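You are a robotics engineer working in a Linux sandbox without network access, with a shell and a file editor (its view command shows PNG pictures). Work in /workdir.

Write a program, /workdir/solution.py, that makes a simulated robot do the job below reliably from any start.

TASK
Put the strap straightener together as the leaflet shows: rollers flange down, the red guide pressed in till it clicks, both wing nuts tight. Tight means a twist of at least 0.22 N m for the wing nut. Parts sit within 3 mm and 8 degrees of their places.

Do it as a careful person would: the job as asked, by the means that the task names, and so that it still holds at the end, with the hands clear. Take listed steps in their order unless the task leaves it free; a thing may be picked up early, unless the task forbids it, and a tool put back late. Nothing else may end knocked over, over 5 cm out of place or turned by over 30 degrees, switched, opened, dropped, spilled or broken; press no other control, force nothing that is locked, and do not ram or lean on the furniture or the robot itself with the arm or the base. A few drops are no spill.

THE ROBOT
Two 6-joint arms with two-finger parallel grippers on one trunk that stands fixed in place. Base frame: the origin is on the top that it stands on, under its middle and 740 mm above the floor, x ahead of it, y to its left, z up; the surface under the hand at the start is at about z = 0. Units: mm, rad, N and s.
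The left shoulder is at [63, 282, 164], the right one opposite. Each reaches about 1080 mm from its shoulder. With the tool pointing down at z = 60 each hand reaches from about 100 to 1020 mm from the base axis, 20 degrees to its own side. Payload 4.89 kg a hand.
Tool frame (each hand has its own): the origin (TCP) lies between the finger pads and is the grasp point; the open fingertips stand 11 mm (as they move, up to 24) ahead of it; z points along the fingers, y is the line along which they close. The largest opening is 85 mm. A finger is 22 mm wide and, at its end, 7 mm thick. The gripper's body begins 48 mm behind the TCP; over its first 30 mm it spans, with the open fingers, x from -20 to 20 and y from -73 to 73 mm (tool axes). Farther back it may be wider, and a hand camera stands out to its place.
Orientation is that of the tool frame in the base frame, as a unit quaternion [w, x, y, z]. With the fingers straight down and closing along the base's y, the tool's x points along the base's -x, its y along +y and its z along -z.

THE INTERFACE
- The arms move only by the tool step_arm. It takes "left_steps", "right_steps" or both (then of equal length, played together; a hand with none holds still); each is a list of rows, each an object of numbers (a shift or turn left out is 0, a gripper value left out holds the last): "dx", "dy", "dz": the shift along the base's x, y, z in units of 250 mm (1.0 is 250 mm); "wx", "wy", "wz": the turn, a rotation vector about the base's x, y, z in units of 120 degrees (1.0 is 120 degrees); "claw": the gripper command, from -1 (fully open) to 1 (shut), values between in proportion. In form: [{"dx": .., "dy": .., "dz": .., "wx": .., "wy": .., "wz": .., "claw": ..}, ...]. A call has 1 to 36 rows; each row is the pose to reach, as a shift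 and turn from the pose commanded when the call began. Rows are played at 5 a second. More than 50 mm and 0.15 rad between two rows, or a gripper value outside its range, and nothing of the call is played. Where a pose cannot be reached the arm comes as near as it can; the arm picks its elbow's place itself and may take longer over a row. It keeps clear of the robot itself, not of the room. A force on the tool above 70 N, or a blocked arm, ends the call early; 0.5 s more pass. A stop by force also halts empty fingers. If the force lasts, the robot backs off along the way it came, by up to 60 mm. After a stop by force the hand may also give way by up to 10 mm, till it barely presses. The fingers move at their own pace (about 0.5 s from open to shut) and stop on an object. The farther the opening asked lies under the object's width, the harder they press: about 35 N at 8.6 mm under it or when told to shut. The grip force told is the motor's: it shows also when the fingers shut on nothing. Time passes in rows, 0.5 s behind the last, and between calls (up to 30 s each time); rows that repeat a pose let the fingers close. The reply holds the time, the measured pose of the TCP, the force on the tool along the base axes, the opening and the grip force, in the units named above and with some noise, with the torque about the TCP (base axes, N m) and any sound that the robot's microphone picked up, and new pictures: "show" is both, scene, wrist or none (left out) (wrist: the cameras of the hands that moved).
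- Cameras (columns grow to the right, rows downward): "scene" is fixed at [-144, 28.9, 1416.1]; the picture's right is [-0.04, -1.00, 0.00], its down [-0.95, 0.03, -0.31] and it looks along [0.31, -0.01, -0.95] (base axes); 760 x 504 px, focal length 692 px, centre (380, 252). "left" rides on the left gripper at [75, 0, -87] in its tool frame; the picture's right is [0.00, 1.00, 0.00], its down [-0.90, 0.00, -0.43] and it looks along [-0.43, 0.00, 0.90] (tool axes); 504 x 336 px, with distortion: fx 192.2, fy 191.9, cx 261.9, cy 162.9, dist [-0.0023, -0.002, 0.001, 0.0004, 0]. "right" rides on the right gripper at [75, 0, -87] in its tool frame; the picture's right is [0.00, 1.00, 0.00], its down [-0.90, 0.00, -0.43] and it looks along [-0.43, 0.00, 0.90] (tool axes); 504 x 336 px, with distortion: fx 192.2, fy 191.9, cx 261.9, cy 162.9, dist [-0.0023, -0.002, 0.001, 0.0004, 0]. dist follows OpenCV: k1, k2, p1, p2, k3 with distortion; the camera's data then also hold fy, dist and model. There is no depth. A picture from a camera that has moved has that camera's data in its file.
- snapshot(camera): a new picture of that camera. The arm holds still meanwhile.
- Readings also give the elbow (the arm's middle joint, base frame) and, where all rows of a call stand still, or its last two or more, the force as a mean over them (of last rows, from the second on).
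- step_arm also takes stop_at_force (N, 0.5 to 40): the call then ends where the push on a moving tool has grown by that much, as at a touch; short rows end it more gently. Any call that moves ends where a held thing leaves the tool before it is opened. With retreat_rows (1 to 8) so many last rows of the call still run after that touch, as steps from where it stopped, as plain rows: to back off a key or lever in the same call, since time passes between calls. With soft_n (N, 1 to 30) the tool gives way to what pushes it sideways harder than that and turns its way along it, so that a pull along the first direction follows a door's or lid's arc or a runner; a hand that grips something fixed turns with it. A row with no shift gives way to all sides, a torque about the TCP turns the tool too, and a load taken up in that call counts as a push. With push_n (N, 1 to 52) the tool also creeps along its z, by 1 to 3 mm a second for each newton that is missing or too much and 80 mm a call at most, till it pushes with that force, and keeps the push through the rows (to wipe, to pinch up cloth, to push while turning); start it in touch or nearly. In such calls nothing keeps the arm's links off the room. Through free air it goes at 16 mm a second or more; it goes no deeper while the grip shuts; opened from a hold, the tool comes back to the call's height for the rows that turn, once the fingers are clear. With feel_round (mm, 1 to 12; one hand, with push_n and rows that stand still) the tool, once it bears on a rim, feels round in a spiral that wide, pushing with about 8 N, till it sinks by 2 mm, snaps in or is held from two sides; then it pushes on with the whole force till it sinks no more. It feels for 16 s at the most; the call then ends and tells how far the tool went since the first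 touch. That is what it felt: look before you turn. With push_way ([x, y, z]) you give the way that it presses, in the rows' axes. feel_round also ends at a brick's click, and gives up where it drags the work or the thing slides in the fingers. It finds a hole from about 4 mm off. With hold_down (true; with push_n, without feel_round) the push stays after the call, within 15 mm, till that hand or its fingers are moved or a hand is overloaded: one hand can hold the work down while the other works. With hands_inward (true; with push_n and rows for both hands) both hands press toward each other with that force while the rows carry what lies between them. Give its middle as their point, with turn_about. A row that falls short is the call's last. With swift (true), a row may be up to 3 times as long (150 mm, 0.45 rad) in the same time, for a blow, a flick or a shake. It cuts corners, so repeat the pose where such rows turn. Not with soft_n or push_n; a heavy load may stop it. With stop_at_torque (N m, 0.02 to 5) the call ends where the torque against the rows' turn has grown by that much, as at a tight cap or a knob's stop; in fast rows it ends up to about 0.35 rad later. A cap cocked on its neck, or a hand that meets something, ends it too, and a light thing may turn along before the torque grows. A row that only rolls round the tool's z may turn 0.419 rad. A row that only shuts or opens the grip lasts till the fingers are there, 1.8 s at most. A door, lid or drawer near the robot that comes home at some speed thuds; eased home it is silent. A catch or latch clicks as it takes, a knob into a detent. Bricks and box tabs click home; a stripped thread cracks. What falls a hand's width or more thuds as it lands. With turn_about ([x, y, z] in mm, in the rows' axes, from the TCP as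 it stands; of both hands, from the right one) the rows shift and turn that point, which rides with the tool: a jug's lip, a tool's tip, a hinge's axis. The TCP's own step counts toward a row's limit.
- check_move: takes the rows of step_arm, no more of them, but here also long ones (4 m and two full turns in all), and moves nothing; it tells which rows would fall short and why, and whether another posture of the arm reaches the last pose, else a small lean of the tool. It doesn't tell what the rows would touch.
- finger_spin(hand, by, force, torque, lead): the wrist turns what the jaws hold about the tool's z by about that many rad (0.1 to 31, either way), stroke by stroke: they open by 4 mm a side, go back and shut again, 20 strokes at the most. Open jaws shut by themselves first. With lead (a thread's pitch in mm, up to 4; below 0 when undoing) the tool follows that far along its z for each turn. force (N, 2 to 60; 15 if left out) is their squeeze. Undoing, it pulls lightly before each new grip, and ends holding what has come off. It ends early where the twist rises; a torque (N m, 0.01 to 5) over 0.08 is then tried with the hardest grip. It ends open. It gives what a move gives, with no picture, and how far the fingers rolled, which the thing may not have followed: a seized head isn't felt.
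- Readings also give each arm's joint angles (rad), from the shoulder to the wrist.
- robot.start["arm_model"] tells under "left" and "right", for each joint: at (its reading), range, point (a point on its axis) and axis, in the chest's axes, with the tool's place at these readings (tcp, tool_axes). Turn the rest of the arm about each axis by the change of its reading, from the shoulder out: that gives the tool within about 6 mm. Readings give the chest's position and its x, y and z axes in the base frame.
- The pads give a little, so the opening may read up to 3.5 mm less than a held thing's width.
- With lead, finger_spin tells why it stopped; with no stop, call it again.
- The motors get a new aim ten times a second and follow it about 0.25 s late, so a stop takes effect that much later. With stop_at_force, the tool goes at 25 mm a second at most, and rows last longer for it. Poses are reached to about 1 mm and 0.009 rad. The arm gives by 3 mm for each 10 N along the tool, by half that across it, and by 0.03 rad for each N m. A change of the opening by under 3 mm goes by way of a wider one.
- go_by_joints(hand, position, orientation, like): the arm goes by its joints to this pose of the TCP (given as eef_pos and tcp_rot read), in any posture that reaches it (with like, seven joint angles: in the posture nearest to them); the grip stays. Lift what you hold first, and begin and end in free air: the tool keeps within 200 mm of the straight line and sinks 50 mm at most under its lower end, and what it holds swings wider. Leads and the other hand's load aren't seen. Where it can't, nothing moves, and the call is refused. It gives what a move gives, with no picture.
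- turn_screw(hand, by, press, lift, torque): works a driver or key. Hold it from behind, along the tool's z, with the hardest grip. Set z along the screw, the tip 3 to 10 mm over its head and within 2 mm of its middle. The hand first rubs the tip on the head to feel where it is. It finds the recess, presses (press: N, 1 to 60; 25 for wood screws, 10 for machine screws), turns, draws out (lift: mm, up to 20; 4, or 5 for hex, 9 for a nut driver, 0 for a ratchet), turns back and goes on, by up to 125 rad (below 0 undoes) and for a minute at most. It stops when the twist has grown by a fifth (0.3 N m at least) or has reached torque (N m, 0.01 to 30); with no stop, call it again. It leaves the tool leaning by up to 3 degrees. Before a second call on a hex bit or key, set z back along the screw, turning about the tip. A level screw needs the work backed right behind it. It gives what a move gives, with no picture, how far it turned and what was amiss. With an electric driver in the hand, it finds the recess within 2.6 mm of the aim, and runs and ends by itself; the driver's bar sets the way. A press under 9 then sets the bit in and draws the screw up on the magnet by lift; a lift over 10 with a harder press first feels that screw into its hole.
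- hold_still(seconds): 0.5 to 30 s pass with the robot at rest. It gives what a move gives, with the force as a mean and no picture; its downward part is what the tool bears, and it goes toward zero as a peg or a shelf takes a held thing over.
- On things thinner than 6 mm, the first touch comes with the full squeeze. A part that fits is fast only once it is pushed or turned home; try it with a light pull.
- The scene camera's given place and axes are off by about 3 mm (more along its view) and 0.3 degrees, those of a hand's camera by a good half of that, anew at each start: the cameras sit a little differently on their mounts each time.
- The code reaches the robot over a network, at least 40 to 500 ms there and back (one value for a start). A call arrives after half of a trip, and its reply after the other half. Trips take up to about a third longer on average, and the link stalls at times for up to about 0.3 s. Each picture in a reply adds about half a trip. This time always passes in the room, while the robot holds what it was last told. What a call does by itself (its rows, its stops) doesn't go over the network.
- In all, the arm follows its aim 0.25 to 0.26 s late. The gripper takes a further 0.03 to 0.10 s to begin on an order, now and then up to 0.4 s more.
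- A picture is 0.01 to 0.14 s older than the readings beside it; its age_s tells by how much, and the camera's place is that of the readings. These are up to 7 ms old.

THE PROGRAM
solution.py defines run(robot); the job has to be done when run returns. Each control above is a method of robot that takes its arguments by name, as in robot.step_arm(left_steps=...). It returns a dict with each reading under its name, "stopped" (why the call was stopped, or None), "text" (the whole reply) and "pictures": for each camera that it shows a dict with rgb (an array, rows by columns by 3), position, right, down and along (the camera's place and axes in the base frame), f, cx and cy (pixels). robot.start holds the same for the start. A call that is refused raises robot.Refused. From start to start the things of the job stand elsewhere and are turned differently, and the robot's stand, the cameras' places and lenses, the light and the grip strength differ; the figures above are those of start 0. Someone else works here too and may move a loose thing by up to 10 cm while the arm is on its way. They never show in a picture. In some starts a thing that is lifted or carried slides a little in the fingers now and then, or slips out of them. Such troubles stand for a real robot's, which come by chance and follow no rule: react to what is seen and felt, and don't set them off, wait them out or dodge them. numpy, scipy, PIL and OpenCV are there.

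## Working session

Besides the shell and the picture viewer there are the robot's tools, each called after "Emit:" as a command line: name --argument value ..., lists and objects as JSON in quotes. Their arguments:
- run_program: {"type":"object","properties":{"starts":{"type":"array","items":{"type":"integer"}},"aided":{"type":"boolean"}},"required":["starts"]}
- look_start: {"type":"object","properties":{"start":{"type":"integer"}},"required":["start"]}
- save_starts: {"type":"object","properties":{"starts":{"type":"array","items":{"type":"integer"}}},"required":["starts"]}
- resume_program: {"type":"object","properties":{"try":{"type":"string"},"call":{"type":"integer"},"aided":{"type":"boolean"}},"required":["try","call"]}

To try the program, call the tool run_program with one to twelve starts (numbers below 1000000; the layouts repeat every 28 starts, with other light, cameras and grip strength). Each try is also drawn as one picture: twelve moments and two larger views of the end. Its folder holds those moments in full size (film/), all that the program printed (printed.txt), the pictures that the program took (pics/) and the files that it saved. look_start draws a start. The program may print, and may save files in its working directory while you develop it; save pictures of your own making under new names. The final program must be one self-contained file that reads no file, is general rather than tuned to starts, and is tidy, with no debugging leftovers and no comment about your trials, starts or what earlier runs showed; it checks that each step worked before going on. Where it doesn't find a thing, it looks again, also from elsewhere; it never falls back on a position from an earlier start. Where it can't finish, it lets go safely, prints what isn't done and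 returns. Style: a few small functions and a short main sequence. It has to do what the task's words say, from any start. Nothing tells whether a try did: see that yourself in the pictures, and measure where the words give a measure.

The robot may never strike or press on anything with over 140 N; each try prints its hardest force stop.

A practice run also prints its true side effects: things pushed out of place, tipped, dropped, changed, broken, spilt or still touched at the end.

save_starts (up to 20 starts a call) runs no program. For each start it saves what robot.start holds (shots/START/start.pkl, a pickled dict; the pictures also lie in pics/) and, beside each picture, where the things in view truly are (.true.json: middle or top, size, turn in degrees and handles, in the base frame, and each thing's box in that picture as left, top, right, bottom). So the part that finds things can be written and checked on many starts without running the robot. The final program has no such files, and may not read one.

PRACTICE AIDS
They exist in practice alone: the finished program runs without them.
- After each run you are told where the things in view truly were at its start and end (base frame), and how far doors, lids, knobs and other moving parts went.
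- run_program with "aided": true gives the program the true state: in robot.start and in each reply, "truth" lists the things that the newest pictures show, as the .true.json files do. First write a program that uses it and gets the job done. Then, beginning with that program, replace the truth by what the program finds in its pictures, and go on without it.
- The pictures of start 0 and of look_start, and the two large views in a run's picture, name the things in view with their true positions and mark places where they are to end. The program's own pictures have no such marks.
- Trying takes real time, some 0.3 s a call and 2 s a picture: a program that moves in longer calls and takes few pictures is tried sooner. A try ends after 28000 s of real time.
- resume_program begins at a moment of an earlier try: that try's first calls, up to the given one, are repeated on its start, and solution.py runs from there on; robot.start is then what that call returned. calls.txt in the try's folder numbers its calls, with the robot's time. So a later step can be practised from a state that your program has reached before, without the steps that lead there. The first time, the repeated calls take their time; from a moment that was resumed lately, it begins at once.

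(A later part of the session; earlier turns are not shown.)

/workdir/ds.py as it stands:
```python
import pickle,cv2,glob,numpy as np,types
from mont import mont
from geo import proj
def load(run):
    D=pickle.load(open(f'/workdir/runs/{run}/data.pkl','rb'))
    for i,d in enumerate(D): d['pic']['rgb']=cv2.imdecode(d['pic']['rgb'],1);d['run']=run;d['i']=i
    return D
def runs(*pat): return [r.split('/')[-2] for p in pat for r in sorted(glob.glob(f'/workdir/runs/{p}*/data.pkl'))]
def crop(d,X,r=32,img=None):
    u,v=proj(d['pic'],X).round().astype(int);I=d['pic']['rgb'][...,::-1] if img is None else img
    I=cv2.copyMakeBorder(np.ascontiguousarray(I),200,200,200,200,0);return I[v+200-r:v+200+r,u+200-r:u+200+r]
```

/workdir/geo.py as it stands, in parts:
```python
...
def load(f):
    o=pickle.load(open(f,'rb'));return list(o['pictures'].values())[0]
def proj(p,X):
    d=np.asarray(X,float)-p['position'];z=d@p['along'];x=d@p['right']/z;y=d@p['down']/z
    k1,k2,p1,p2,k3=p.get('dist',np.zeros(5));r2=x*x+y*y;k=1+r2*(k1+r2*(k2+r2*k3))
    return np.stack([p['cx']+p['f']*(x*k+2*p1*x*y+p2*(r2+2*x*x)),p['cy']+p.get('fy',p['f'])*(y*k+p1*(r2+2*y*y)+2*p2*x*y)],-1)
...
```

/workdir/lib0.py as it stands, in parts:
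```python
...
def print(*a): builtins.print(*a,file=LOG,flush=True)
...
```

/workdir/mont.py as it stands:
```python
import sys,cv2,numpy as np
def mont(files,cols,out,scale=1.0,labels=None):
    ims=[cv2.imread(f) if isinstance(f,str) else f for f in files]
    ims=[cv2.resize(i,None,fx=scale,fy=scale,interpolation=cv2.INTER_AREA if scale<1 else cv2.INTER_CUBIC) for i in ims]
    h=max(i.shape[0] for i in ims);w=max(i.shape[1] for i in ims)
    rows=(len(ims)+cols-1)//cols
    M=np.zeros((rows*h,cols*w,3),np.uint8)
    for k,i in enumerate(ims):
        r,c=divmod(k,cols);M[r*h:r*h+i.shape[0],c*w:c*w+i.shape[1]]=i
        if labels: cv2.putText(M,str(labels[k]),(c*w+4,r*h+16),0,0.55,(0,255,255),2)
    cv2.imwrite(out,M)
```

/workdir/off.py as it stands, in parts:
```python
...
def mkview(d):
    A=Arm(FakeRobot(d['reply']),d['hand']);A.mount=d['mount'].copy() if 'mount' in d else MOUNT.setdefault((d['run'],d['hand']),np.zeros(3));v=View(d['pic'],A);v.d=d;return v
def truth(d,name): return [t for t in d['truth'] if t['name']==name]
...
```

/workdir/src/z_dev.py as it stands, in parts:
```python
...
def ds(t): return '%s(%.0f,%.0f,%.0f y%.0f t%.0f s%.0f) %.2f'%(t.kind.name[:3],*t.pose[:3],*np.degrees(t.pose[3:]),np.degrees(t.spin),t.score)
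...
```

Emit:
run_program --starts '[24,26,27,10,14,17,12,11,16,18,19,20]' --aided true

```text
start 24: the program ran to its end; ended at 1657 s after 788 calls; force stops 0; side effects: none; picture: runs/028_start24/film.png
truly, at the start (base frame, mm): straightener base middle [273.0, -48.0, 30.0], turned -91.0 degrees; roller middle [328.0, 236.0, 11.0], turned -10.0 degrees; roller middle [409.0, -216.0, 11.0], turned 69.0 degrees; roller middle [343.0, 124.0, 11.0], turned -152.0 degrees; roller middle [13.0, -112.0, 11.0], turned 163.0 degrees; roller middle [475.0, -124.0, 11.0], turned -69.0 degrees; brass spacer middle [156.0, -31.0, 11.0], turned -13.0 degrees; brass spacer middle [197.0, -69.0, 11.0], turned -10.0 degrees; cover plate middle [370.0, -42.0, 17.0], turned -88.0 degrees; wing nut middle [444.0, 40.0, 10.0], turned 60.0 degrees; wing nut middle [169.0, -333.0, 10.0], turned -177.0 degrees; strap guide middle [313.0, -240.0, 17.0], turned -150.0 degrees; woven hamper middle [600.0, 400.0, 90.0], turned -85.0 degrees; leaflet middle [618.0, -32.0, 133.0], turned -90.0 degrees; leaflet middle [609.0, -640.0, 133.0], turned -90.0 degrees; basket handle middle [260.0, -465.0, 65.0], turned -90.0 degrees
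truly, at the end (base frame, mm): straightener base middle [271.0, -47.0, 30.0], turned -91.0 degrees; axle middle [258.0, -60.0, 30.0], turned -118.0 degrees; roller middle [257.0, -115.0, 29.0], turned 9.0 degrees; axle middle [285.0, -32.0, 30.0], turned -105.0 degrees; roller middle [285.0, -33.0, 29.0], turned 79.0 degrees; axle middle [259.0, -4.0, 30.0], turned -109.0 degrees; roller middle [259.0, -4.0, 29.0], turned -156.0 degrees; axle middle [284.0, -88.0, 30.0], turned -78.0 degrees; roller middle [284.0, -88.0, 29.0], turned -42.0 degrees; axle middle [256.0, -116.0, 30.0], turned 177.0 degrees; roller middle [258.0, -60.0, 29.0], turned -61.0 degrees; cover plate middle [274.0, -60.0, 43.0], turned -91.0 degrees; wing nut middle [292.0, 28.0, 56.0], turned 132.0 degrees; wing nut middle [288.0, -148.0, 56.0], turned 32.0 degrees; strap guide middle [274.0, 64.0, 25.0], turned -92.0 degrees; plate rest middle [370.0, -42.0, 7.0], turned -88.0 degrees
DROPPED axle 3 at [238.9, -20.2, 125.2, -150.7, 0.0]
DROPPED white roller 7 at [254.1, -63.3, 125.0, 13.6, 22.5]
DROPPED guide 12 at [305.6, -171.0, 125.6, 42.5, 0.1]
The straightener is put together.

start 26: the program ran to its end; ended at 2997 s after 1724 calls; force stops 0; side effects: none; picture: runs/028_start26/film.png
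truly, at the start (base frame, mm): straightener base middle [249.0, -32.0, 30.0], turned -87.0 degrees; axle middle [229.0, 311.0, 28.0], turned -101.0 degrees; roller middle [502.0, 197.0, 11.0], turned 62.0 degrees; axle middle [224.0, 282.0, 28.0], turned -101.0 degrees; roller middle [151.0, -155.0, 11.0], turned -15.0 degrees; axle middle [218.0, 252.0, 28.0], turned -101.0 degrees; roller middle [140.0, 221.0, 11.0], turned -171.0 degrees; axle middle [212.0, 223.0, 28.0], turned -101.0 degrees; roller middle [218.0, -229.0, 11.0], turned 113.0 degrees; axle middle [206.0, 194.0, 28.0], turned -101.0 degrees; roller middle [335.0, 133.0, 11.0], turned -154.0 degrees; brass spacer middle [427.0, -288.0, 11.0], turned -1.0 degrees; brass spacer middle [152.0, -225.0, 11.0], turned -179.0 degrees; cover plate middle [376.0, -38.0, 17.0], turned -101.0 degrees; wing nut middle [83.0, -32.0, 10.0], turned -19.0 degrees; wing nut middle [182.0, -293.0, 10.0], turned -34.0 degrees
truly, at the end (base frame, mm): straightener base middle [246.0, -31.0, 30.0], turned -87.0 degrees; axle middle [236.0, -100.0, 30.0], turned -125.0 degrees; roller middle [237.0, -100.0, 29.0], turned 5.0 degrees; axle middle [262.0, -71.0, 30.0], turned -40.0 degrees; roller middle [233.0, -44.0, 29.0], turned 144.0 degrees; roller middle [231.0, 12.0, 29.0], turned -158.0 degrees; cover plate middle [249.0, -44.0, 43.0], turned -87.0 degrees; wing nut middle [261.0, 45.0, 56.0], turned -134.0 degrees; wing nut middle [286.0, -215.0, 7.0], turned -170.0 degrees; strap guide middle [240.0, 80.0, 25.0], turned 93.0 degrees; woven hamper middle [600.0, 400.0, 90.0], turned -85.0 degrees; axle holder middle [217.0, 252.0, 10.0], turned -102.0 degrees; plate rest middle [375.0, -38.0, 7.0],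 turned -101.0 degrees; leaflet middle [600.0, -128.0, 133.0], turned -89.0 degrees
the part is not where it was seen
DROPPED wing nut 14 at [150.0, -42.0, 125.0, -73.2, -0.0]
DROPPED wing nut 15 at [270.5, -128.1, 125.0, 76.0, 0.0]
the fingers have lost the nut
the fingers did not close on the part
the fingers did not close on the part
no grasp is in reach
the part is not to be seen
the part is not where it was seen
the part is not to be seen
no grasp is in reach
the part is not to be seen
no grasp is in reach
Not done: wing nut

start 27: the program ran to its end; ended at 3570 s after 1901 calls; force stops 0; side effects: none; picture: runs/028_start27/film.png
truly, at the start (base frame, mm): straightener base middle [174.0, -4.0, 30.0], turned -49.0 degrees; axle middle [217.0, 291.0, 28.0], turned -101.0 degrees; roller middle [346.0, 343.0, 11.0], turned -27.0 degrees; axle middle [212.0, 261.0, 28.0], turned -101.0 degrees; roller middle [269.0, -229.0, 11.0], turned -4.0 degrees; axle middle [206.0, 232.0, 28.0], turned -101.0 degrees; roller middle [92.0, 295.0, 11.0], turned -156.0 degrees; roller middle [197.0, -239.0, 11.0], turned 26.0 degrees; roller middle [458.0, -65.0, 11.0], turned 147.0 degrees; brass spacer middle [317.0, -151.0, 11.0], turned 67.0 degrees; brass spacer middle [483.0, -216.0, 11.0], turned 156.0 degrees; cover plate middle [360.0, -8.0, 17.0], turned -76.0 degrees; wing nut middle [406.0, -240.0, 10.0], turned 21.0 degrees; wing nut middle [243.0, -165.0, 10.0], turned 49.0 degrees; strap guide middle [87.0, -207.0, 17.0], turned -60.0 degrees; leaflet middle [615.0, -39.0, 133.0], turned -89.0 degrees
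truly, at the end (base frame, mm): straightener base middle [174.0, -3.0, 30.0], turned -50.0 degrees; roller middle [208.0, -64.0, 29.0], turned -3.0 degrees; roller middle [172.0, -22.0, 29.0], turned 147.0 degrees; roller middle [136.0, 22.0, 29.0], turned -87.0 degrees; cover plate middle [184.0, -11.0, 43.0], turned -50.0 degrees; wing nut middle [140.0, 67.0, 56.0], turned 124.0 degrees; strap guide middle [102.0, 82.0, 25.0], turned -50.0 degrees; basket handle middle [260.0, -465.0, 65.0], turned -90.0 degrees; brass pin middle [285.0, -415.0, 23.0], turned -90.0 degrees; brass pin middle [235.0, -415.0, 23.0], turned -90.0 degrees; handle holder middle [260.0, -440.0, 12.0], turned -90.0 degrees; shopping basket middle [290.0, -640.0, 55.0], turned -90.0 degrees; leaflet middle [609.0, -640.0, 133.0], turned -90.0 degrees
DROPPED wing nut 14 at [136.7, 64.6, 124.4, 76.1, 0.0]
the part is not where it was seen
the part is not where it was seen
the part is not to be seen
the part is not where it was seen
the part is not where it was seen
the part is not to be seen
the part is not to be seen
the part is not to be seen
no grasp is in reach
the part is not to be seen
no grasp is in reach
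no grasp is in reach
Not done: wing nut

start 10: the program ran to its end; ended at 1776 s after 962 calls; force stops 0; side effects: none; picture: runs/028_start10/film.png
truly, at the start (base frame, mm): straightener base middle [260.0, -28.0, 30.0], turned -90.0 degrees; roller middle [164.0, 14.0, 11.0], turned 57.0 degrees; roller middle [212.0, -279.0, 11.0], turned 0.0 degrees; roller middle [463.0, -8.0, 11.0], turned -45.0 degrees; brass spacer middle [155.0, -184.0, 11.0], turned -91.0 degrees; brass spacer middle [93.0, -78.0, 11.0], turned 145.0 degrees; cover plate middle [366.0, -19.0, 17.0], turned -85.0 degrees; wing nut middle [375.0, -146.0, 10.0], turned 3.0 degrees; wing nut middle [143.0, -121.0, 10.0], turned 158.0 degrees; leaflet middle [602.0, -173.0, 133.0], turned -90.0 degrees; woven hamper middle [600.0, 400.0, 90.0], turned -85.0 degrees; plate rest middle [365.0, -19.0, 7.0], turned -85.0 degrees
truly, at the end (base frame, mm): straightener base middle [257.0, -27.0, 30.0], turned -90.0 degrees; axle middle [244.0, -96.0, 30.0], turned -47.0 degrees; roller middle [244.0, 16.0, 29.0], turned 98.0 degrees; axle middle [271.0, -68.0, 30.0], turned -44.0 degrees; roller middle [271.0, -12.0, 29.0], turned -14.0 degrees; axle middle [244.0, -40.0, 30.0], turned -66.0 degrees; roller middle [245.0, -96.0, 29.0], turned 12.0 degrees; axle middle [271.0, -12.0, 30.0], turned -15.0 degrees; roller middle [271.0, -68.0, 29.0], turned -17.0 degrees; axle middle [244.0, 16.0, 30.0], turned -29.0 degrees; roller middle [244.0, -40.0, 29.0], turned -35.0 degrees; cover plate middle [260.0, -41.0, 43.0], turned -90.0 degrees; wing nut middle [276.0, 48.0, 56.0], turned 48.0 degrees; wing nut middle [277.0, -128.0, 56.0], turned -150.0 degrees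; strap guide middle [257.0, 84.0, 25.0], turned -90.0 degrees; plate rest middle [365.0, -19.0, 7.0], turned -85.0 degrees
DROPPED wing nut 14 at [276.8, 45.3, 125.0, 90.3, 0.0]
DROPPED wing nut 15 at [280.3, -125.7, 96.4, 76.8, 0.0]
stopped in row 6 (left hand): the force on the tool changed by as much as was asked; the commanded pose now lies on the row's line, as far along as the tool got
stopped in row 4 (right hand): the force on the tool changed by as much as was asked; the commanded pose now lies on the row's line, as far along as the tool got
The straightener is put together.

start 14: the simulator could not run this start; take another

start 17: the program ran to its end; ended at 1521 s after 747 calls; force stops 0; side effects: none; picture: runs/028_start17/film.png
truly, at the start (base frame, mm): straightener base middle [256.0, -16.0, 30.0], turned -90.0 degrees; roller middle [328.0, 187.0, 11.0], turned 151.0 degrees; roller middle [168.0, -181.0, 11.0], turned -162.0 degrees; roller middle [348.0, 289.0, 11.0], turned 152.0 degrees; roller middle [279.0, -275.0, 11.0], turned -9.0 degrees; roller middle [256.0, 341.0, 11.0], turned -118.0 degrees; brass spacer middle [268.0, -188.0, 11.0], turned 5.0 degrees; brass spacer middle [97.0, -75.0, 11.0], turned -124.0 degrees; cover plate middle [388.0, -50.0, 17.0], turned -99.0 degrees; wing nut middle [126.0, 43.0, 10.0], turned -102.0 degrees; strap guide middle [341.0, -226.0, 17.0], turned -19.0 degrees; woven hamper middle [600.0, 400.0, 90.0], turned -85.0 degrees; leaflet middle [575.0, -162.0, 133.0], turned -91.0 degrees; plate rest middle [387.0, -50.0, 7.0], turned -99.0 degrees
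truly, at the end (base frame, mm): straightener base middle [255.0, -16.0, 30.0], turned -91.0 degrees; axle middle [241.0, -84.0, 30.0], turned -105.0 degrees; roller middle [242.0, 28.0, 29.0], turned 153.0 degrees; axle middle [268.0, -56.0, 30.0], turned -116.0 degrees; roller middle [268.0, 0.0, 29.0], turned 135.0 degrees; axle middle [241.0, 28.0, 30.0], turned -74.0 degrees; roller middle [241.0, -28.0, 29.0], turned 162.0 degrees; axle middle [268.0, -1.0, 30.0], turned -46.0 degrees; roller middle [268.0, -56.0, 29.0], turned 50.0 degrees; axle middle [241.0, -28.0, 30.0], turned -75.0 degrees; roller middle [241.0, -84.0, 29.0], turned -119.0 degrees; cover plate middle [257.0, -29.0, 43.0], turned -91.0 degrees; wing nut middle [274.0, 60.0, 56.0], turned -129.0 degrees; wing nut middle [273.0, -116.0, 56.0], turned 35.0 degrees; strap guide middle [256.0, 96.0, 25.0], turned 90.0 degrees; plate rest middle [387.0, -50.0, 7.0], turned -99.0 degrees
DROPPED spacer 10 at [272.9, 55.0, 110.0, 74.5, 11.2]
DROPPED spacer 11 at [316.7, 12.2, 124.8, 43.7, 0.0]
DROPPED cover 13 at [260.0, -32.2, 89.2, 89.7, 11.2]
The straightener is put together.

start 12: the simulator could not run this start; take another

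start 11: the simulator could not run this start; take another

start 16: the simulator could not run this start; take another

start 18: the program ran to its end; ended at 1664 s after 843 calls; force stops 0; side effects: none; picture: runs/028_start18/film.png
truly, at the start (base frame, mm): straightener base middle [248.0, 11.0, 30.0], turned -84.0 degrees; axle middle [117.0, 252.0, 28.0], turned -85.0 degrees; roller middle [217.0, 245.0, 11.0], turned -79.0 degrees; axle middle [120.0, 222.0, 28.0], turned -85.0 degrees; roller middle [100.0, -11.0, 11.0], turned 146.0 degrees; axle middle [122.0, 192.0, 28.0], turned -85.0 degrees; roller middle [385.0, 265.0, 11.0], turned -12.0 degrees; axle middle [125.0, 162.0, 28.0], turned -85.0 degrees; roller middle [62.0, -119.0, 11.0], turned -152.0 degrees; axle middle [128.0, 132.0, 28.0], turned -85.0 degrees; roller middle [294.0, 237.0, 11.0], turned -127.0 degrees; brass spacer middle [189.0, -264.0, 11.0], turned -144.0 degrees; wing nut middle [159.0, -80.0, 10.0], turned 127.0 degrees; wing nut middle [237.0, -263.0, 10.0], turned 159.0 degrees; strap guide middle [291.0, -179.0, 17.0], turned -131.0 degrees; woven hamper middle [600.0, 450.0, 90.0], turned -85.0 degrees
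truly, at the end (base frame, mm): straightener base middle [247.0, 10.0, 30.0], turned -83.0 degrees; axle middle [242.0, -59.0, 30.0], turned -87.0 degrees; roller middle [236.0, -3.0, 29.0], turned -83.0 degrees; axle middle [266.0, -28.0, 30.0], turned -68.0 degrees; axle middle [235.0, -3.0, 30.0], turned -98.0 degrees; roller middle [242.0, -59.0, 29.0], turned -48.0 degrees; axle middle [259.0, 27.0, 30.0], turned -70.0 degrees; axle middle [229.0, 52.0, 30.0], turned -67.0 degrees; roller middle [229.0, 52.0, 29.0], turned -149.0 degrees; cover plate middle [251.0, -1.0, 43.0], turned -83.0 degrees; wing nut middle [258.0, 88.0, 56.0], turned -124.0 degrees; wing nut middle [278.0, -87.0, 56.0], turned -51.0 degrees; strap guide middle [235.0, 121.0, 25.0], turned -83.0 degrees; plate rest middle [366.0, 6.0, 7.0], turned -99.0 degrees; axle holder middle [119.0, 191.0, 10.0], turned -86.0 degrees; leaflet middle [619.0, 99.0, 133.0], turned -90.0 degrees
DROPPED white roller 9 at [373.2, 238.2, 125.9, 58.8, -0.1]
the part has gone
DROPPED spacer 10 at [256.9, 88.2, 116.1, 66.6, 0.0]
DROPPED wing nut 15 at [275.9, -89.1, 125.0, 79.0, 0.0]
The straightener is put together.

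start 19: the simulator could not run this start; take another

start 20: the program ran to its end; ended at 2596 s after 1157 calls; force stops 0; side effects: none; picture: runs/028_start20/film.png
truly, at the start (base frame, mm): straightener base middle [244.0, -19.0, 30.0], turned -96.0 degrees; axle middle [106.0, 177.0, 28.0], turned -102.0 degrees; roller middle [78.0, 273.0, 11.0], turned -154.0 degrees; axle middle [100.0, 147.0, 28.0], turned -102.0 degrees; axle middle [94.0, 118.0, 28.0], turned -102.0 degrees; roller middle [286.0, 298.0, 11.0], turned 174.0 degrees; axle middle [88.0, 89.0, 28.0], turned -102.0 degrees; roller middle [316.0, -268.0, 11.0], turned -91.0 degrees; axle middle [82.0, 59.0, 28.0], turned -102.0 degrees; roller middle [472.0, 94.0, 11.0], turned -103.0 degrees; brass spacer middle [160.0, 25.0, 11.0], turned -132.0 degrees; brass spacer middle [324.0, -192.0, 11.0], turned 104.0 degrees; cover plate middle [377.0, -58.0, 17.0], turned -73.0 degrees; wing nut middle [420.0, 151.0, 10.0], turned -158.0 degrees; strap guide middle [192.0, -235.0, 17.0], turned 73.0 degrees; woven hamper middle [600.0, 400.0, 90.0], turned -85.0 degrees
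truly, at the end (base frame, mm): straightener base middle [243.0, -18.0, 30.0], turned -96.0 degrees; axle middle [258.0, -4.0, 30.0], turned -62.0 degrees; roller middle [235.0, 27.0, 29.0], turned 151.0 degrees; axle middle [253.0, -60.0, 30.0], turned -78.0 degrees; brass spacer middle [253.0, -121.0, 29.0], turned 109.0 degrees; cover plate middle [244.0, -31.0, 43.0], turned -96.0 degrees; wing nut middle [270.0, 55.0, 56.0], turned -130.0 degrees; wing nut middle [285.0, 89.0, 27.0], turned -142.0 degrees; strap guide middle [254.0, 93.0, 25.0], turned 86.0 degrees; basket handle middle [260.0, -465.0, 65.0], turned -90.0 degrees; brass pin middle [285.0, -415.0, 23.0], turned -90.0 degrees; brass pin middle [235.0, -415.0, 23.0], turned -90.0 degrees; handle holder middle [260.0, -440.0, 12.0], turned -90.0 degrees; shopping basket middle [290.0, -640.0, 55.0], turned -90.0 degrees; leaflet middle [609.0, -640.0, 133.0], turned -90.0 degrees; basket handle middle [260.0, -815.0, 65.0], turned -90.0 degrees
DROPPED axle 1 at [264.7, -2.7, 107.1, -171.1, 11.2]
DROPPED axle 4 at [262.9, 117.6, 124.5, -92.0, -27.7]
the part has gone
DROPPED guide 12 at [255.5, 91.6, 125.0, -5.8, 0.0]
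DROPPED wing nut 14 at [271.3, 55.0, 98.4, 90.1, 0.0]
the fingers have lost the nut
the part is not to be seen
Not done: wing nut
```

```bash
cd /workdir; for s in 26 27 20 10; do echo "=== $s"; t=$(grep -m1 "DROPPED wing" runs/028_start$s/log.txt | awk '{print $1}'); ./ev 028_start$s $t 99999 190 | grep -vE "THINGS|tighten/(roll|twist)" | head -42; done
```

```text
=== 26
 765.4 TROUBLE assemble/insert DROPPED wing nut 14 at [150.0, -42.0, 125.0, -73.2, -0.0]
 784.7 ONBASE win(271,-130,64 y-90 t0 s0) 0.02 [87.6 32.  64. ] 15
 784.7 SURVEY 1111111111111100 cpu 116
 784.7 PLAN win(150,-41,10 y15 t0 s0) 0.77 left seat [149.7, -40.7, 26.3, -74.9, 0.0] [262.5, 45.0, 80.3, 3.1, 0.0] w 15 cost 0
 799.2 PLAN win(149,-41,10 y15 t0 s0) 0.77 left seat [149.3, -41.0, 26.3, -74.9, 0.0] [262.5, 45.0, 80.3, 3.1, 0.0] w 15 cost 0
 801.9 PIC 101 assemble/pick_up/look [152.3, -40.2, 52.6, -74.7, 0.4] ('wing nut', [-0.1, -2.4, -42.6], 0)
 807.6 l assemble/pick_up/grip/step {} [150.0, -41.0, 27.1] w 15.2 F [-0.3, -0.1, 0.0] 
 815.2 PIC 102 assemble/insert/insert/look [262.3, 44.2, 126.7, 88.2, 0.1] ('wing nut', [-0.2, 0.3, -16.7], 0)
 825.4 l assemble/insert/insert/press/step {'push_n': 10, 'feel_round': 4} [262.6, 44.8, 80.2] w 15.2 F [-0.7, 0.0, 0.4] stopped in row 4 (left hand): it sank and bears again, or is held fro
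1001.1 PIC 103 assemble/look [262.2, 44.6, 125.4, 17.4, 0.2]
1008.0 PIC 104 assemble/choose/find/sweep/looks/look [471.2, 218.9, 400.2, -89.7, 0.0]
1026.4 PLAN win(182,-293,10 y237 t0 s0) 0.74 left seat [181.7, -293.3, 26.3, -33.3, 0.0] [272.1, -130.1, 80.3, 3.4, 0.0] w 15 cost 15
1039.5 PLAN win(181,-293,10 y236 t0 s0) 0.77 left seat [181.3, -293.1, 26.3, -34.3, 0.0] [272.1, -130.1, 80.3, 3.4, 0.0] w 15 cost 15
1044.3 PIC 111 assemble/pick_up/look [180.2, -291.7, 51.4, -34.3, 0.0] ('wing nut', [2.2, -0.1, -41.4], 0)
1051.7 l assemble/pick_up/grip/step {} [182.1, -293.6, 26.5] w 15.2 F [0.3, -0.6, 0.1] 
1061.3 TROUBLE assemble/insert DROPPED wing nut 15 at [270.5, -128.1, 125.0, 76.0, 0.0]
1083.7 ONBASE win(272,-130,64 y-92 t0 s0) 0.02 [88.2 32.2 63.9] 15
1083.7 SURVEY 1111111111111110 cpu 169
1129.4 TROUBLE assemble/tighten the fingers have lost the nut
1155.5 ONBASE win(270,-131,64 y-86 t0 s0) 0.02 [88.6 33.  64. ] 15
1155.5 SURVEY 1111111111111110 cpu 175
1184.1 PIC 122 assemble/choose/find/sweep/looks/look [469.9, 219.4, 400.1, -89.7, 0.3]
1202.1 PLAN win(285,-213,8 y441 t90 s0) 0.53 left RELAY [283.8, -223.6, 25.5, 81.0, 33.8] [311.0, -226.7, 20.8, 240.0, -56.2] w 38 cost 7
1227.6 PLAN win(286,-208,8 y441 t90 s0) 0.42 left RELAY [284.3, -220.3, 24.4, 81.1, 45.0] [328.4, 163.5, 22.9, 60.0, -45.0] w 38 cost 14
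1241.2 PIC 129 assemble/pick_up/look [281.2, -239.6, 42.8, 80.9, 45.1] ('wing nut', [-4.9, -0.4, -44.4], 90)
1248.5 l assemble/pick_up/grip/step {} [284.7, -214.6, 26.4] w 15.4 F [-0.4, 0.0, 3.4] 
1248.5 TROUBLE assemble/pick_up the fingers did not close on the part
1277.1 ONBASE win(271,-132,64 y-89 t0 s0) 0.02 [89.4 33.6 64. ] 15
1277.1 SURVEY 1111111111111110 cpu 197
1288.2 PIC 135 assemble/choose/find/sweep/looks/look [470.5, 218.2, 399.3, -90.0, -0.0]
1373.2 PIC 148 assemble/choose/find/sweep/looks/look [470.2, -282.5, 400.3, 90.0, -0.2]
1457.0 PLAN win(286,-227,8 y86 t90 s0) 0.43 left RELAY [284.9, -237.7, 25.5, 85.9, 33.8] [311.0, -226.6, 20.8, 240.0, -56.2] w 38 cost 7
1465.8 PLAN win(284,-223,8 y83 t90 s0) 0.46 left RELAY [282.3, -234.0, 25.5, 83.2, 33.8] [311.0, -226.6, 20.8, 240.0, -56.2] w 38 cost 4
1479.6 PIC 155 assemble/pick_up/look [279.8, -248.0, 47.3, 83.0, 33.5]
1487.4 l assemble/pick_up/grip/step {} [282.2, -236.4, 29.9] w 0.0 F [-1.1, -4.5, 7.5] 
1487.4 TROUBLE assemble/pick_up the fingers did not close on the part
1513.3 ONBASE win(271,-131,64 y-91 t0 s0) 0.02 [88.7 33.3 64. ] 15
1513.3 SURVEY 1111111111111110 cpu 234
1525.8 PIC 161 assemble/choose/find/sweep/looks/look [469.4, 218.6, 400.0, -90.0, -0.0]
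1605.9 PIC 174 assemble/choose/find/sweep/looks/look [468.0, -283.6, 398.3, 89.8, 0.3]
1668.3 TROUBLE assemble/choose/plan no grasp is in reach
1717.0 ONBASE win(270,75,28 y-100 t0 s0) 0.09 [-117.7   42.3   27.5] None
=== 27
 888.2 TROUBLE assemble/insert DROPPED wing nut 14 at [136.7, 64.6, 124.4, 76.1, 0.0]
 912.9 ONBASE win(137,65,65 y306 t0 s0) 0.05 [-88.5  30.4  64.7] 14
 912.9 SURVEY 1111111111111100 cpu 171
 938.5 PLAN win(405,-240,10 y-70 t0 s0) 0.70 left seat [404.7, -240.2, 26.3, 20.4, 0.0] [139.1, 66.1, 80.3, 220.6, 0.0] w 15 cost 0
 945.6 PLAN win(406,-240,10 y110 t0 s0) 0.72 left seat [405.6, -239.9, 24.7, -69.7, 0.0] [139.1, 66.1, 78.7, 310.6, 0.0] w 38 cost 0
 955.0 PIC 106 assemble/pick_up/look [408.5, -241.4, 49.9, -70.0, 0.0] ('wing nut', [-2.2, -1.9, -39.9], 0)
 962.8 l assemble/pick_up/grip/step {} [405.8, -239.4, 24.6] w 37.9 F [0.1, 0.0, -0.9] 
 971.1 PIC 107 assemble/insert/insert/look [141.0, 67.0, 124.0, 76.2, -0.2] ('wing nut', [0.0, 0.0, -14.0], 2)
 989.1 l assemble/insert/insert/press/step {'push_n': 10, 'feel_round': 4} [139.7, 65.8, 77.8] w 37.6 F [1.4, -1.1, 0.8] stopped in row 4 (left hand): it sank and bears again, or is held fro
1168.8 PIC 108 assemble/look [140.1, 66.2, 124.5, -85.4, -0.3]
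1174.7 PIC 109 assemble/choose/find/sweep/looks/look [472.0, 244.4, 399.9, -90.0, -0.1]
1236.1 PLAN win(38,71,8 y44 t90 s0) 0.51 left RELAY [41.1, 74.0, 25.8, -136.2, 22.5] [320.0, 120.8, 25.7, 270.0, 22.5] w 38.00000000000001 cost 134
1260.8 TROUBLE assemble/choose/refind the part is not where it was seen
1290.4 ONBASE win(69,59,49 y253 t0 s0) 0.11 [-127.3  -26.6   49. ] None
1290.4 SURVEY 1111111111111110 cpu 200
1305.5 PIC 129 assemble/choose/find/sweep/looks/look [466.8, 246.6, 397.3, -89.8, -0.0]
1364.4 PLAN win(39,72,8 y42 t90 s0) 0.50 left RELAY [41.5, 74.2, 25.8, -137.7, 22.5] [320.0, 120.9, 25.7, 270.0, 22.5] w 38.000000000000014 cost 133
1384.2 TROUBLE assemble/choose/refind the part is not where it was seen
1413.4 ONBASE win(68,59,49 y249 t0 s0) 0.11 [-127.7  -27.    48.9] None
1413.4 SURVEY 1111111111111110 cpu 226
1427.7 PIC 149 assemble/choose/find/sweep/looks/look [470.7, 246.6, 401.0, -90.2, -0.1]
1528.3 PIC 163 assemble/choose/find/sweep/looks/look [469.9, -254.8, 401.6, 89.8, -0.1]
1592.6 TROUBLE assemble/choose/find the part is not to be seen
1630.3 ONBASE win(68,60,49 y250 t0 s0) 0.12 [-128.7  -26.6   49.2] None
1630.3 SURVEY 1111111111111110 cpu 272
1643.8 PIC 182 assemble/choose/find/sweep/looks/look [469.2, -252.5, 402.4, 90.3, -0.0]
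1737.2 PIC 196 assemble/choose/find/sweep/looks/look [471.8, 248.8, 399.7, -90.1, -0.0]
1793.8 PLAN win(38,72,8 y45 t90 s0) 0.50 left RELAY [41.0, 74.3, 25.8, -135.4, 22.5] [320.0, 121.4, 25.7, 270.0, 22.5] w 38.00000000000001 cost 165
1820.4 TROUBLE assemble/choose/refind the part is not where it was seen
1849.9 ONBASE win(69,60,49 y250 t0 s0) 0.08 [-128.   -26.2   49.1] None
1849.9 SURVEY 1111111111111110 cpu 320
1863.8 PIC 216 assemble/choose/find/sweep/looks/look [468.6, 247.3, 400.7, -89.7, 0.3]
1960.8 PIC 230 assemble/choose/find/sweep/looks/look [470.1, -252.1, 401.2, 90.2, 0.1]
2019.2 PLAN win(39,71,8 y39 t90 s0) 0.49 right RELAY [41.5, 73.6, 25.8, 219.5, 22.5] [320.0, 143.7, 25.7, 450.0, 22.5] w 38.000000000000014 cost 156
2048.9 TROUBLE assemble/choose/refind the part is not where it was seen
2075.9 ONBASE win(68,59,49 y252 t0 s0) 0.10 [-128.   -27.5   48.9] None
2075.9 SURVEY 1111111111111110 cpu 368
2088.6 PIC 250 assemble/choose/find/sweep/looks/look [467.9, -252.3, 397.7, 89.8, -0.2]
2186.4 PIC 264 assemble/choose/find/sweep/looks/look [473.6, 249.0, 397.7, -90.1, 0.1]
2246.4 TROUBLE assemble/choose/find the part is not to be seen
2284.7 ONBASE win(68,60,46 y167 t90 s0) 0.12 [-128.5  -27.1   46. ] None
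2284.7 SURVEY 1111111111111110 cpu 417
=== 20
2058.8 TROUBLE assemble/insert DROPPED wing nut 14 at [271.3, 55.0, 98.4, 90.1, 0.0]
2087.8 ONBASE win(274,52,64 y-102 t0 s0) 0.10 [-86.9  36.1  64.1] None
2087.8 SURVEY 1111111111111100 cpu 392
2130.9 TROUBLE assemble/tighten the fingers have lost the nut
2162.4 ONBASE win(285,87,26 y-55 t90 s0) 0.31 [-122.9   43.    26.4] None
2162.4 SURVEY 1111111111111100 cpu 400
2186.6 PLAN win(419,150,10 y112 t0 s0) 0.73 left seat [418.8, 150.4, 26.3, 22.0, 0.0] [270.7, 53.3, 80.3, -6.0, 0.0] w 15 cost 0
2194.7 PLAN win(419,150,10 y112 t0 s0) 0.78 left seat [419.1, 150.3, 26.3, 22.4, 0.0] [270.7, 53.3, 80.3, -6.0, 0.0] w 15 cost 0
2201.1 PIC 189 assemble/pick_up/look [418.4, 149.8, 53.5, 22.4, -0.2] ('wing nut', [2.1, 0.5, -43.5], 0)
2209.6 l assemble/pick_up/grip/step {} [419.8, 149.7, 26.2] w 15.5 F [0.9, 0.6, -0.5] 
2216.4 PIC 190 assemble/insert/insert/look [270.9, 53.5, 124.6, 89.8, 0.0] ('wing nut', [0.5, -0.1, -15.6], 1)
2226.8 l assemble/insert/insert/press/step {'push_n': 10, 'feel_round': 4} [270.7, 54.9, 78.2] w 15.5 F [-0.2, 1.7, -0.5] stopped in row 4 (left hand): it sank and bears again, or is held fr
2386.6 PIC 191 assemble/look [271.1, 55.1, 124.9, 20.5, -0.9]
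2394.7 PIC 192 assemble/choose/find/sweep/looks/look [470.1, 229.4, 399.0, -90.0, -0.3]
2505.8 PIC 206 assemble/choose/find/sweep/looks/look [471.5, -269.5, 400.2, 90.2, 0.2]
2577.3 TROUBLE assemble/choose/find the part is not to be seen
2595.9 END cpu 439
=== 10
 762.8 TROUBLE assemble/insert DROPPED wing nut 14 at [276.8, 45.3, 125.0, 90.3, 0.0]
 780.1 ONBASE win(276,-126,64 y-92 t0 s0) 0.03 [87.  29.9 64. ] 15
 780.1 SURVEY 1111111111111100 cpu 121
 812.3 PIC 94 assemble/choose/find/sweep/looks/look [470.8, 221.8, 399.4, -90.1, 0.1]
 825.7 PLAN win(374,-146,10 y-87 t0 s0) 0.72 left seat [374.2, -145.6, 26.3, 3.5, 0.0] [278.0, 48.7, 80.3, 0.3, 0.0] w 15 cost 0
 833.1 PLAN win(375,-145,10 y93 t0 s0) 0.79 left seat [374.9, -145.2, 26.3, 3.4, 0.0] [278.0, 48.7, 80.3, 0.3, 0.0] w 15 cost 0
 838.7 PIC 101 assemble/pick_up/look [375.2, -146.2, 51.7, 3.6, 0.1] ('wing nut', [-0.3, 0.2, -41.7], 0)
 846.9 l assemble/pick_up/grip/step {} [373.5, -146.1, 26.1] w 15.0 F [-0.1, 0.2, -0.3] 
 853.7 PIC 102 assemble/insert/insert/look [280.3, 49.7, 124.2, 90.2, 0.1] ('wing nut', [1.3, 0.3, -16.2], 0)
 864.0 l assemble/insert/insert/press/step {'push_n': 10, 'feel_round': 4} [277.7, 46.3, 79.2] w 15.0 F [-0.7, -0.4, -0.1] stopped in row 4 (left hand): it sank and bears again, or is held f
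1047.4 PIC 103 assemble/look [276.2, 47.2, 125.0, 19.5, 2.2]
1054.6 PIC 104 assemble/choose/find/sweep/looks/look [469.9, 222.6, 400.7, -90.0, 0.2]
1073.9 PLAN win(321,-3,10 y-52 t0 s0) 0.69 left seat [321.2, -3.3, 26.3, -142.1, 0.0] [279.4, -126.4, 80.3, -179.3, 0.0] w 15 cost 85
1086.8 PLAN win(322,-4,10 y-54 t0 s0) 0.76 left seat [321.6, -3.5, 26.3, -143.6, 0.0] [279.4, -126.4, 80.3, -179.3, 0.0] w 15 cost 68
1092.4 PIC 111 assemble/pick_up/look [319.7, -4.5, 53.0, -143.8, 0.1] ('wing nut', [-2.2, 1.0, -43.0], 0)
1099.8 l assemble/pick_up/grip/step {} [321.0, -2.4, 27.0] w 15.0 F [0.1, -0.6, -0.7] 
1112.9 TROUBLE assemble/insert DROPPED wing nut 15 at [280.3, -125.7, 96.4, 76.8, 0.0]
1124.5 l assemble/set_down/go/step {'stop_at_force': 3} [320.8, -3.8, 40.1] w 11.0 F [0.3, 1.0, 0.8] stopped in row 2 (left hand): TOUCH
1150.7 ONBASE win(297,3,48 y93 t0 s0) 0.14 [-41.1  52.8  47.7] None
1150.7 SURVEY 1111111111111110 cpu 197
1171.7 PLAN win(315,8,10 y38 t0 s0) 0.71 left RELAY [323.4, -3.3, 27.2, -51.8, -22.5] [304.3, -236.4, 27.2, 360.0, -22.5] w 14.815325108927055 cost 139
1183.6 PLAN win(315,9,10 y38 t0 s0) 0.71 left RELAY [323.6, -2.6, 27.2, -51.7, -22.5] [304.3, -236.4, 27.2, 360.0, -22.5] w 14.815325108927084 cost 138
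1192.8 PIC 118 assemble/pick_up/look [329.7, -10.3, 51.5, -51.8, -22.7]
1198.5 l assemble/pick_up/go/step {'stop_at_force': 8} [324.2, -4.9, 32.5] w 23.1 F [0.3, -0.5, 1.2] stopped in row 6 (left hand): TOUCH
1198.5 TROUBLE assemble/pick_up/go stopped in row 6 (left hand): TOUCH
1229.4 ONBASE win(296,2,49 y99 t0 s0) 0.12 [-40.4  51.7  48.8] None
1229.4 SURVEY 1111111111111110 cpu 212
1260.8 PLAN win(314,8,10 y38 t0 s0) 0.71 right RELAY [323.2, -3.0, 27.2, 128.0, 22.5] [327.1, -248.9, 27.2, 120.0, 22.5] w 14.815325108927027 cost 141
1283.2 CALIB right 0.69 [-0.7  1.2 -0.5] [244.2, -40.0, 0.0, -89.2, 0.0]
1291.8 PLAN win(313,7,10 y37 t0 s0) 0.52 right RELAY [321.6, -4.0, 27.2, 127.0, 22.5] [327.1, -249.7, 27.2, 120.0, 22.5] w 14.815325108927027 cost 145
1301.2 PIC 129 assemble/pick_up/look [328.6, -13.3, 51.0, 127.0, 22.8]
1308.7 r assemble/pick_up/go/step {'stop_at_force': 8} [323.9, -6.3, 35.0] w 22.3 F [0.7, -0.1, -0.4] stopped in row 4 (right hand): TOUCH
1308.7 TROUBLE assemble/pick_up/go stopped in row 4 (right hand): TOUCH
1336.1 ONBASE win(287,-1,63 y-59 t0 s0) 0.16 [-38.2  43.4  63. ] None
1336.1 SURVEY 1111111111111110 cpu 227
1353.0 PIC 135 assemble/choose/find/sweep/looks/look [470.2, -277.2, 399.7, 90.2, 0.1]
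1415.0 PLAN win(314,8,10 y39 t0 s0) 0.58 right RELAY [322.6, -3.3, 27.2, -50.7, -22.5] [327.1, -279.7, 27.2, 300.0, -22.5] w 14.815325108927084 cost 151
1442.6 PLAN win(314,8,10 y38 t0 s0) 0.52 right RELAY [322.7, -3.8, 27.2, -52.3, -22.5] [327.1, -279.7, 27.2, 300.0, -22.5] w 14.815325108927055 cost 153
1451.8 PIC 150 assemble/pick_up/look [329.1, -12.2, 51.9, -52.4, -22.4]
1457.4 r assemble/pick_up/go/step {'stop_at_force': 8} [324.2, -3.7, 28.1] w 22.2 F [3.6, -1.2, 1.4] stopped in row 7 (right hand): TOUCH
1458.7 r assemble/pick_up/grip/step {} [322.3, -4.0, 28.0] w 15.1 F [-0.8, 0.4, 0.7] 
1467.2 r assemble/set_down/go/step {'stop_at_force': 3} [327.4, -280.6, 28.2] w 15.1 F [0.0, 0.0, 1.0] stopped in row 5 (right hand): TOUCH
```

```bash
cd /workdir && python3 t30.py 028 | cut -c1-250
```

```text
start10 89  DROPPED wing nut 14 at [276.8, 45.3, 125. -> ['wing nut [-61, 26, 53] t121']
start10 112  DROPPED wing nut 15 at [280.3, -125.7, 96 -> []
start17 67  DROPPED spacer 10 at [272.9, 55.0, 110.0, -> ['brass spacer [-181, 3, 8] t90']
start17 85  DROPPED spacer 11 at [316.7, 12.2, 124.8, -> []
start17 105  DROPPED cover 13 at [260.0, -32.2, 89.2,  -> []
start18 58  DROPPED white roller 9 at [373.2, 238.2,  -> []
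start18 81  DROPPED spacer 10 at [256.9, 88.2, 116.1, -> ['brass spacer [-110, -22, 26] t90']
start18 131  DROPPED wing nut 15 at [275.9, -89.1, 125 -> []
start20 17  DROPPED axle 1 at [264.7, -2.7, 107.1, -1 -> ['axle [-11, 30, 22] t90']
start20 42  DROPPED axle 4 at [262.9, 117.6, 124.5, - -> ['axle [-224, 80, 4] t90']
start20 146  DROPPED guide 12 at [255.5, 91.6, 125.0,  -> ['axle [56, -1, 30] t179']
start20 178  DROPPED wing nut 14 at [271.3, 55.0, 98.4 -> ['axle [54, 0, 30] t180', 'wing nut [-79, 34, 62] t60']
start24 25  DROPPED axle 3 at [238.9, -20.2, 125.2, - -> ['axle [-57, -12, 22] t90']
start24 66  DROPPED white roller 7 at [254.1, -63.3,  -> []
start24 94  DROPPED guide 12 at [305.6, -171.0, 125.6 -> []
start26 95  DROPPED wing nut 14 at [150.0, -42.0, 125 -> []
start26 112  DROPPED wing nut 15 at [270.5, -128.1, 12 -> ['wing nut [73, 15, 54] t90']
start27 100  DROPPED wing nut 14 at [136.7, 64.6, 124. -> ['wing nut [-86, 4, 52] t122']
```

```bash
cd /workdir && cat > t36.py <<'E'
from off import *
import sys
rows=[]
for run,i0 in eval(sys.argv[1]):
    D=ds.load(run);row=[]
    nut=None
    for d in D[i0:i0+5]:
        for t in truth(d,'wing nut'):
            if t['tilt']>10 or len(sys.argv)>2: nut=np.array(t['centre'])
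    for d in D[i0:i0+5]:
        row.append(cv2.resize(ds.crop(d,nut,36),None,fx=4,fy=4,interpolation=cv2.INTER_CUBIC))
    rows.append(np.hstack(row))
cv2.imwrite('v/a.png',np.vstack(rows))
E
python3 t36.py "[('028_start10',89),('028_start20',178),('028_start26',112),('028_start27',100)]"
```

```text
(no output)
```

View /workdir/v/a.png

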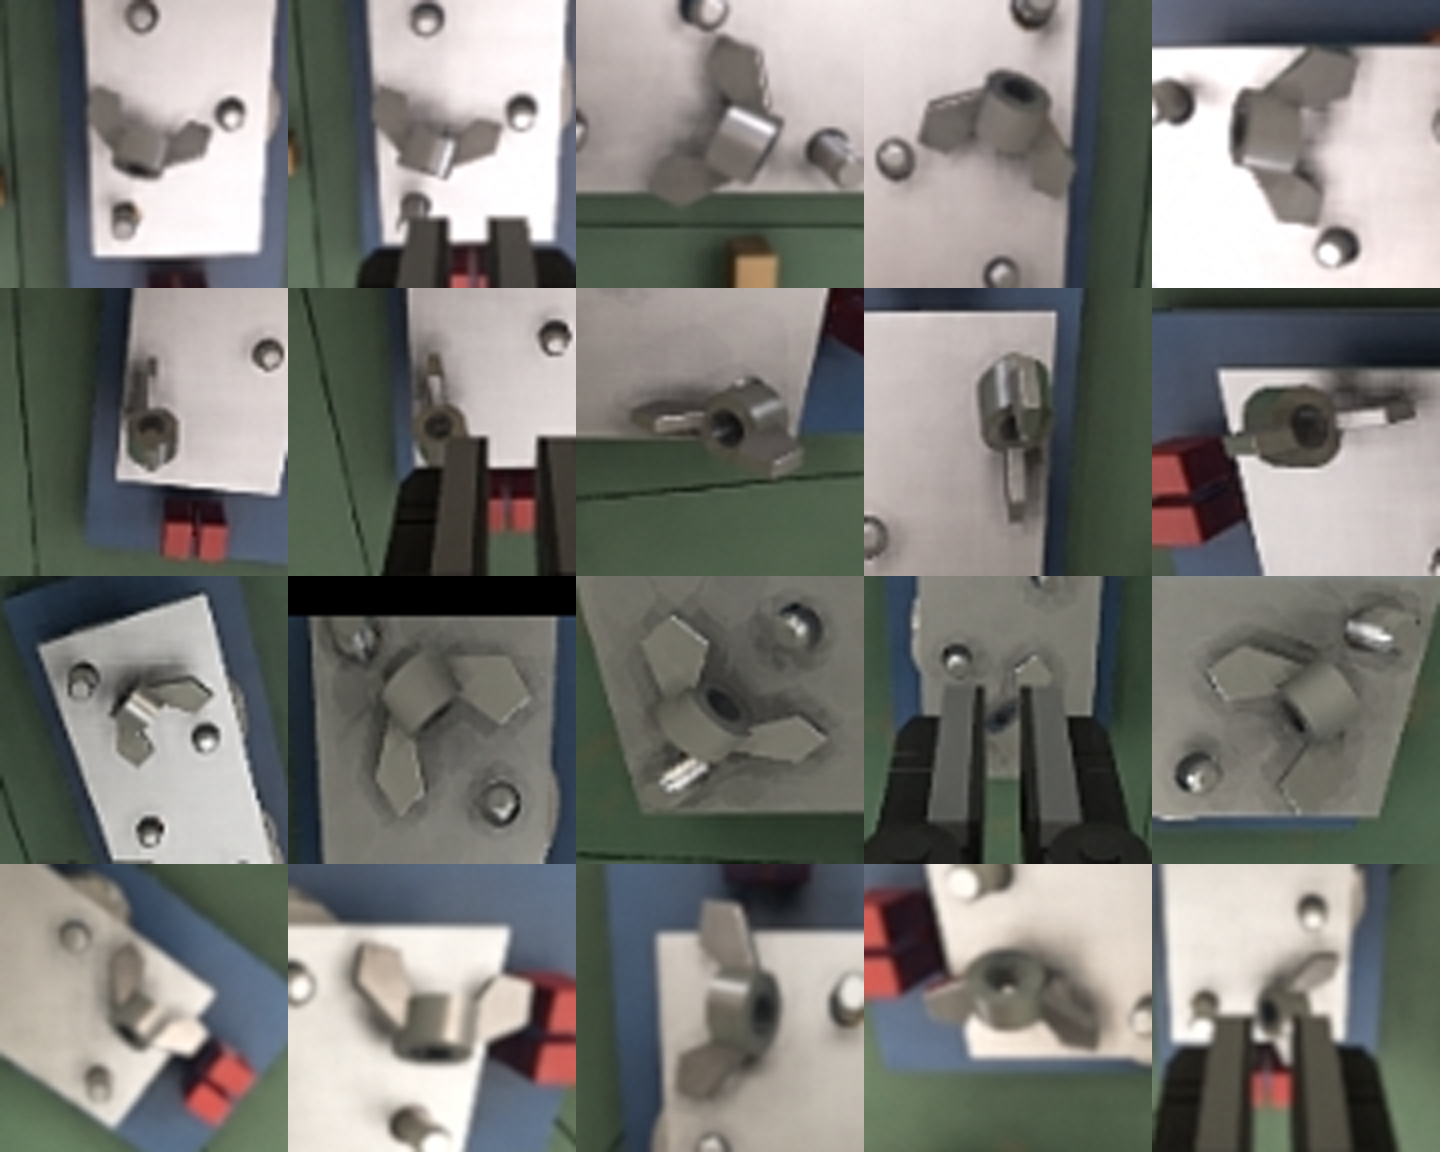

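```bash
cd /workdir && cat > t37.py <<'E'
from off import *
import sys
ims=[]
for run,lo,hi,n in eval(sys.argv[1]):
    D=ds.load(run);c=[]
    for d in D[lo:hi]:
        for t in truth(d,'wing nut'):
            if t['tilt']>10 and t['centre'][2]<40:
                u=ds.proj(d['pic'],np.array(t['centre']))
                if 40<u[0]<460 and 20<u[1]<300: c.append((np.linalg.norm(np.array(d['pic']['position'])-t['centre']),d,t))
    c=sorted(c,key=lambda x:x[0])[:n]
    for dist,d,t in c:
        v=mkview(d);X=np.array(t['centre']);print(run,d['i'],int(dist),t['centre'],t['yaw'],t['tilt'])
        a=ds.crop(d,X,24);b=ds.crop(d,X,24,np.uint8(np.dstack([v.maps['grey']*255]*3)))
        ims.append(cv2.resize(np.vstack([a,b]),None,fx=4,fy=4,interpolation=cv2.INTER_CUBIC))
while len(ims)%8: ims.append(ims[0]*0)
cv2.imwrite('v/a.png',np.vstack([np.hstack(ims[i:i+8]) for i in range(0,len(ims),8)]))
E
python3 t37.py "[('028_start26',116,160,8),('028_start27',108,200,8),('028_start20',183,220,8)]"
```

```text
028_start26 129 150 [286.0, -212.0, 8.0] 172.0 90
028_start26 155 154 [284.0, -223.0, 7.0] 178.0 121
028_start26 128 194 [286.0, -212.0, 8.0] 172.0 90
028_start26 154 196 [284.0, -223.0, 7.0] 178.0 121
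028_start26 156 260 [286.0, -215.0, 7.0] -170.0 121
028_start26 118 277 [286.0, -212.0, 8.0] 172.0 90
028_start26 134 284 [284.0, -223.0, 7.0] 178.0 121
028_start26 158 289 [286.0, -215.0, 7.0] -170.0 121
028_start27 123 186 [39.0, 72.0, 8.0] -42.0 90
028_start27 143 191 [39.0, 72.0, 8.0] -42.0 90
028_start27 108 236 [39.0, 72.0, 8.0] -42.0 90
028_start27 179 253 [39.0, 72.0, 8.0] -42.0 90
028_start27 148 254 [39.0, 72.0, 8.0] -42.0 90
028_start27 128 258 [39.0, 72.0, 8.0] -42.0 90
028_start27 126 271 [39.0, 72.0, 8.0] -42.0 90
028_start27 146 272 [39.0, 72.0, 8.0] -42.0 90
028_start20 191 213 [285.0, 89.0, 27.0] -142.0 81
028_start20 190 215 [285.0, 88.0, 28.0] -139.0 75
028_start20 184 221 [285.0, 88.0, 28.0] -139.0 75
028_start20 186 232 [285.0, 88.0, 28.0] -139.0 75
028_start20 183 264 [285.0, 88.0, 28.0] -139.0 75
028_start20 187 280 [285.0, 88.0, 28.0] -139.0 75
028_start20 216 284 [285.0, 89.0, 27.0] -142.0 81
028_start20 195 284 [285.0, 89.0, 27.0] -142.0 81
```

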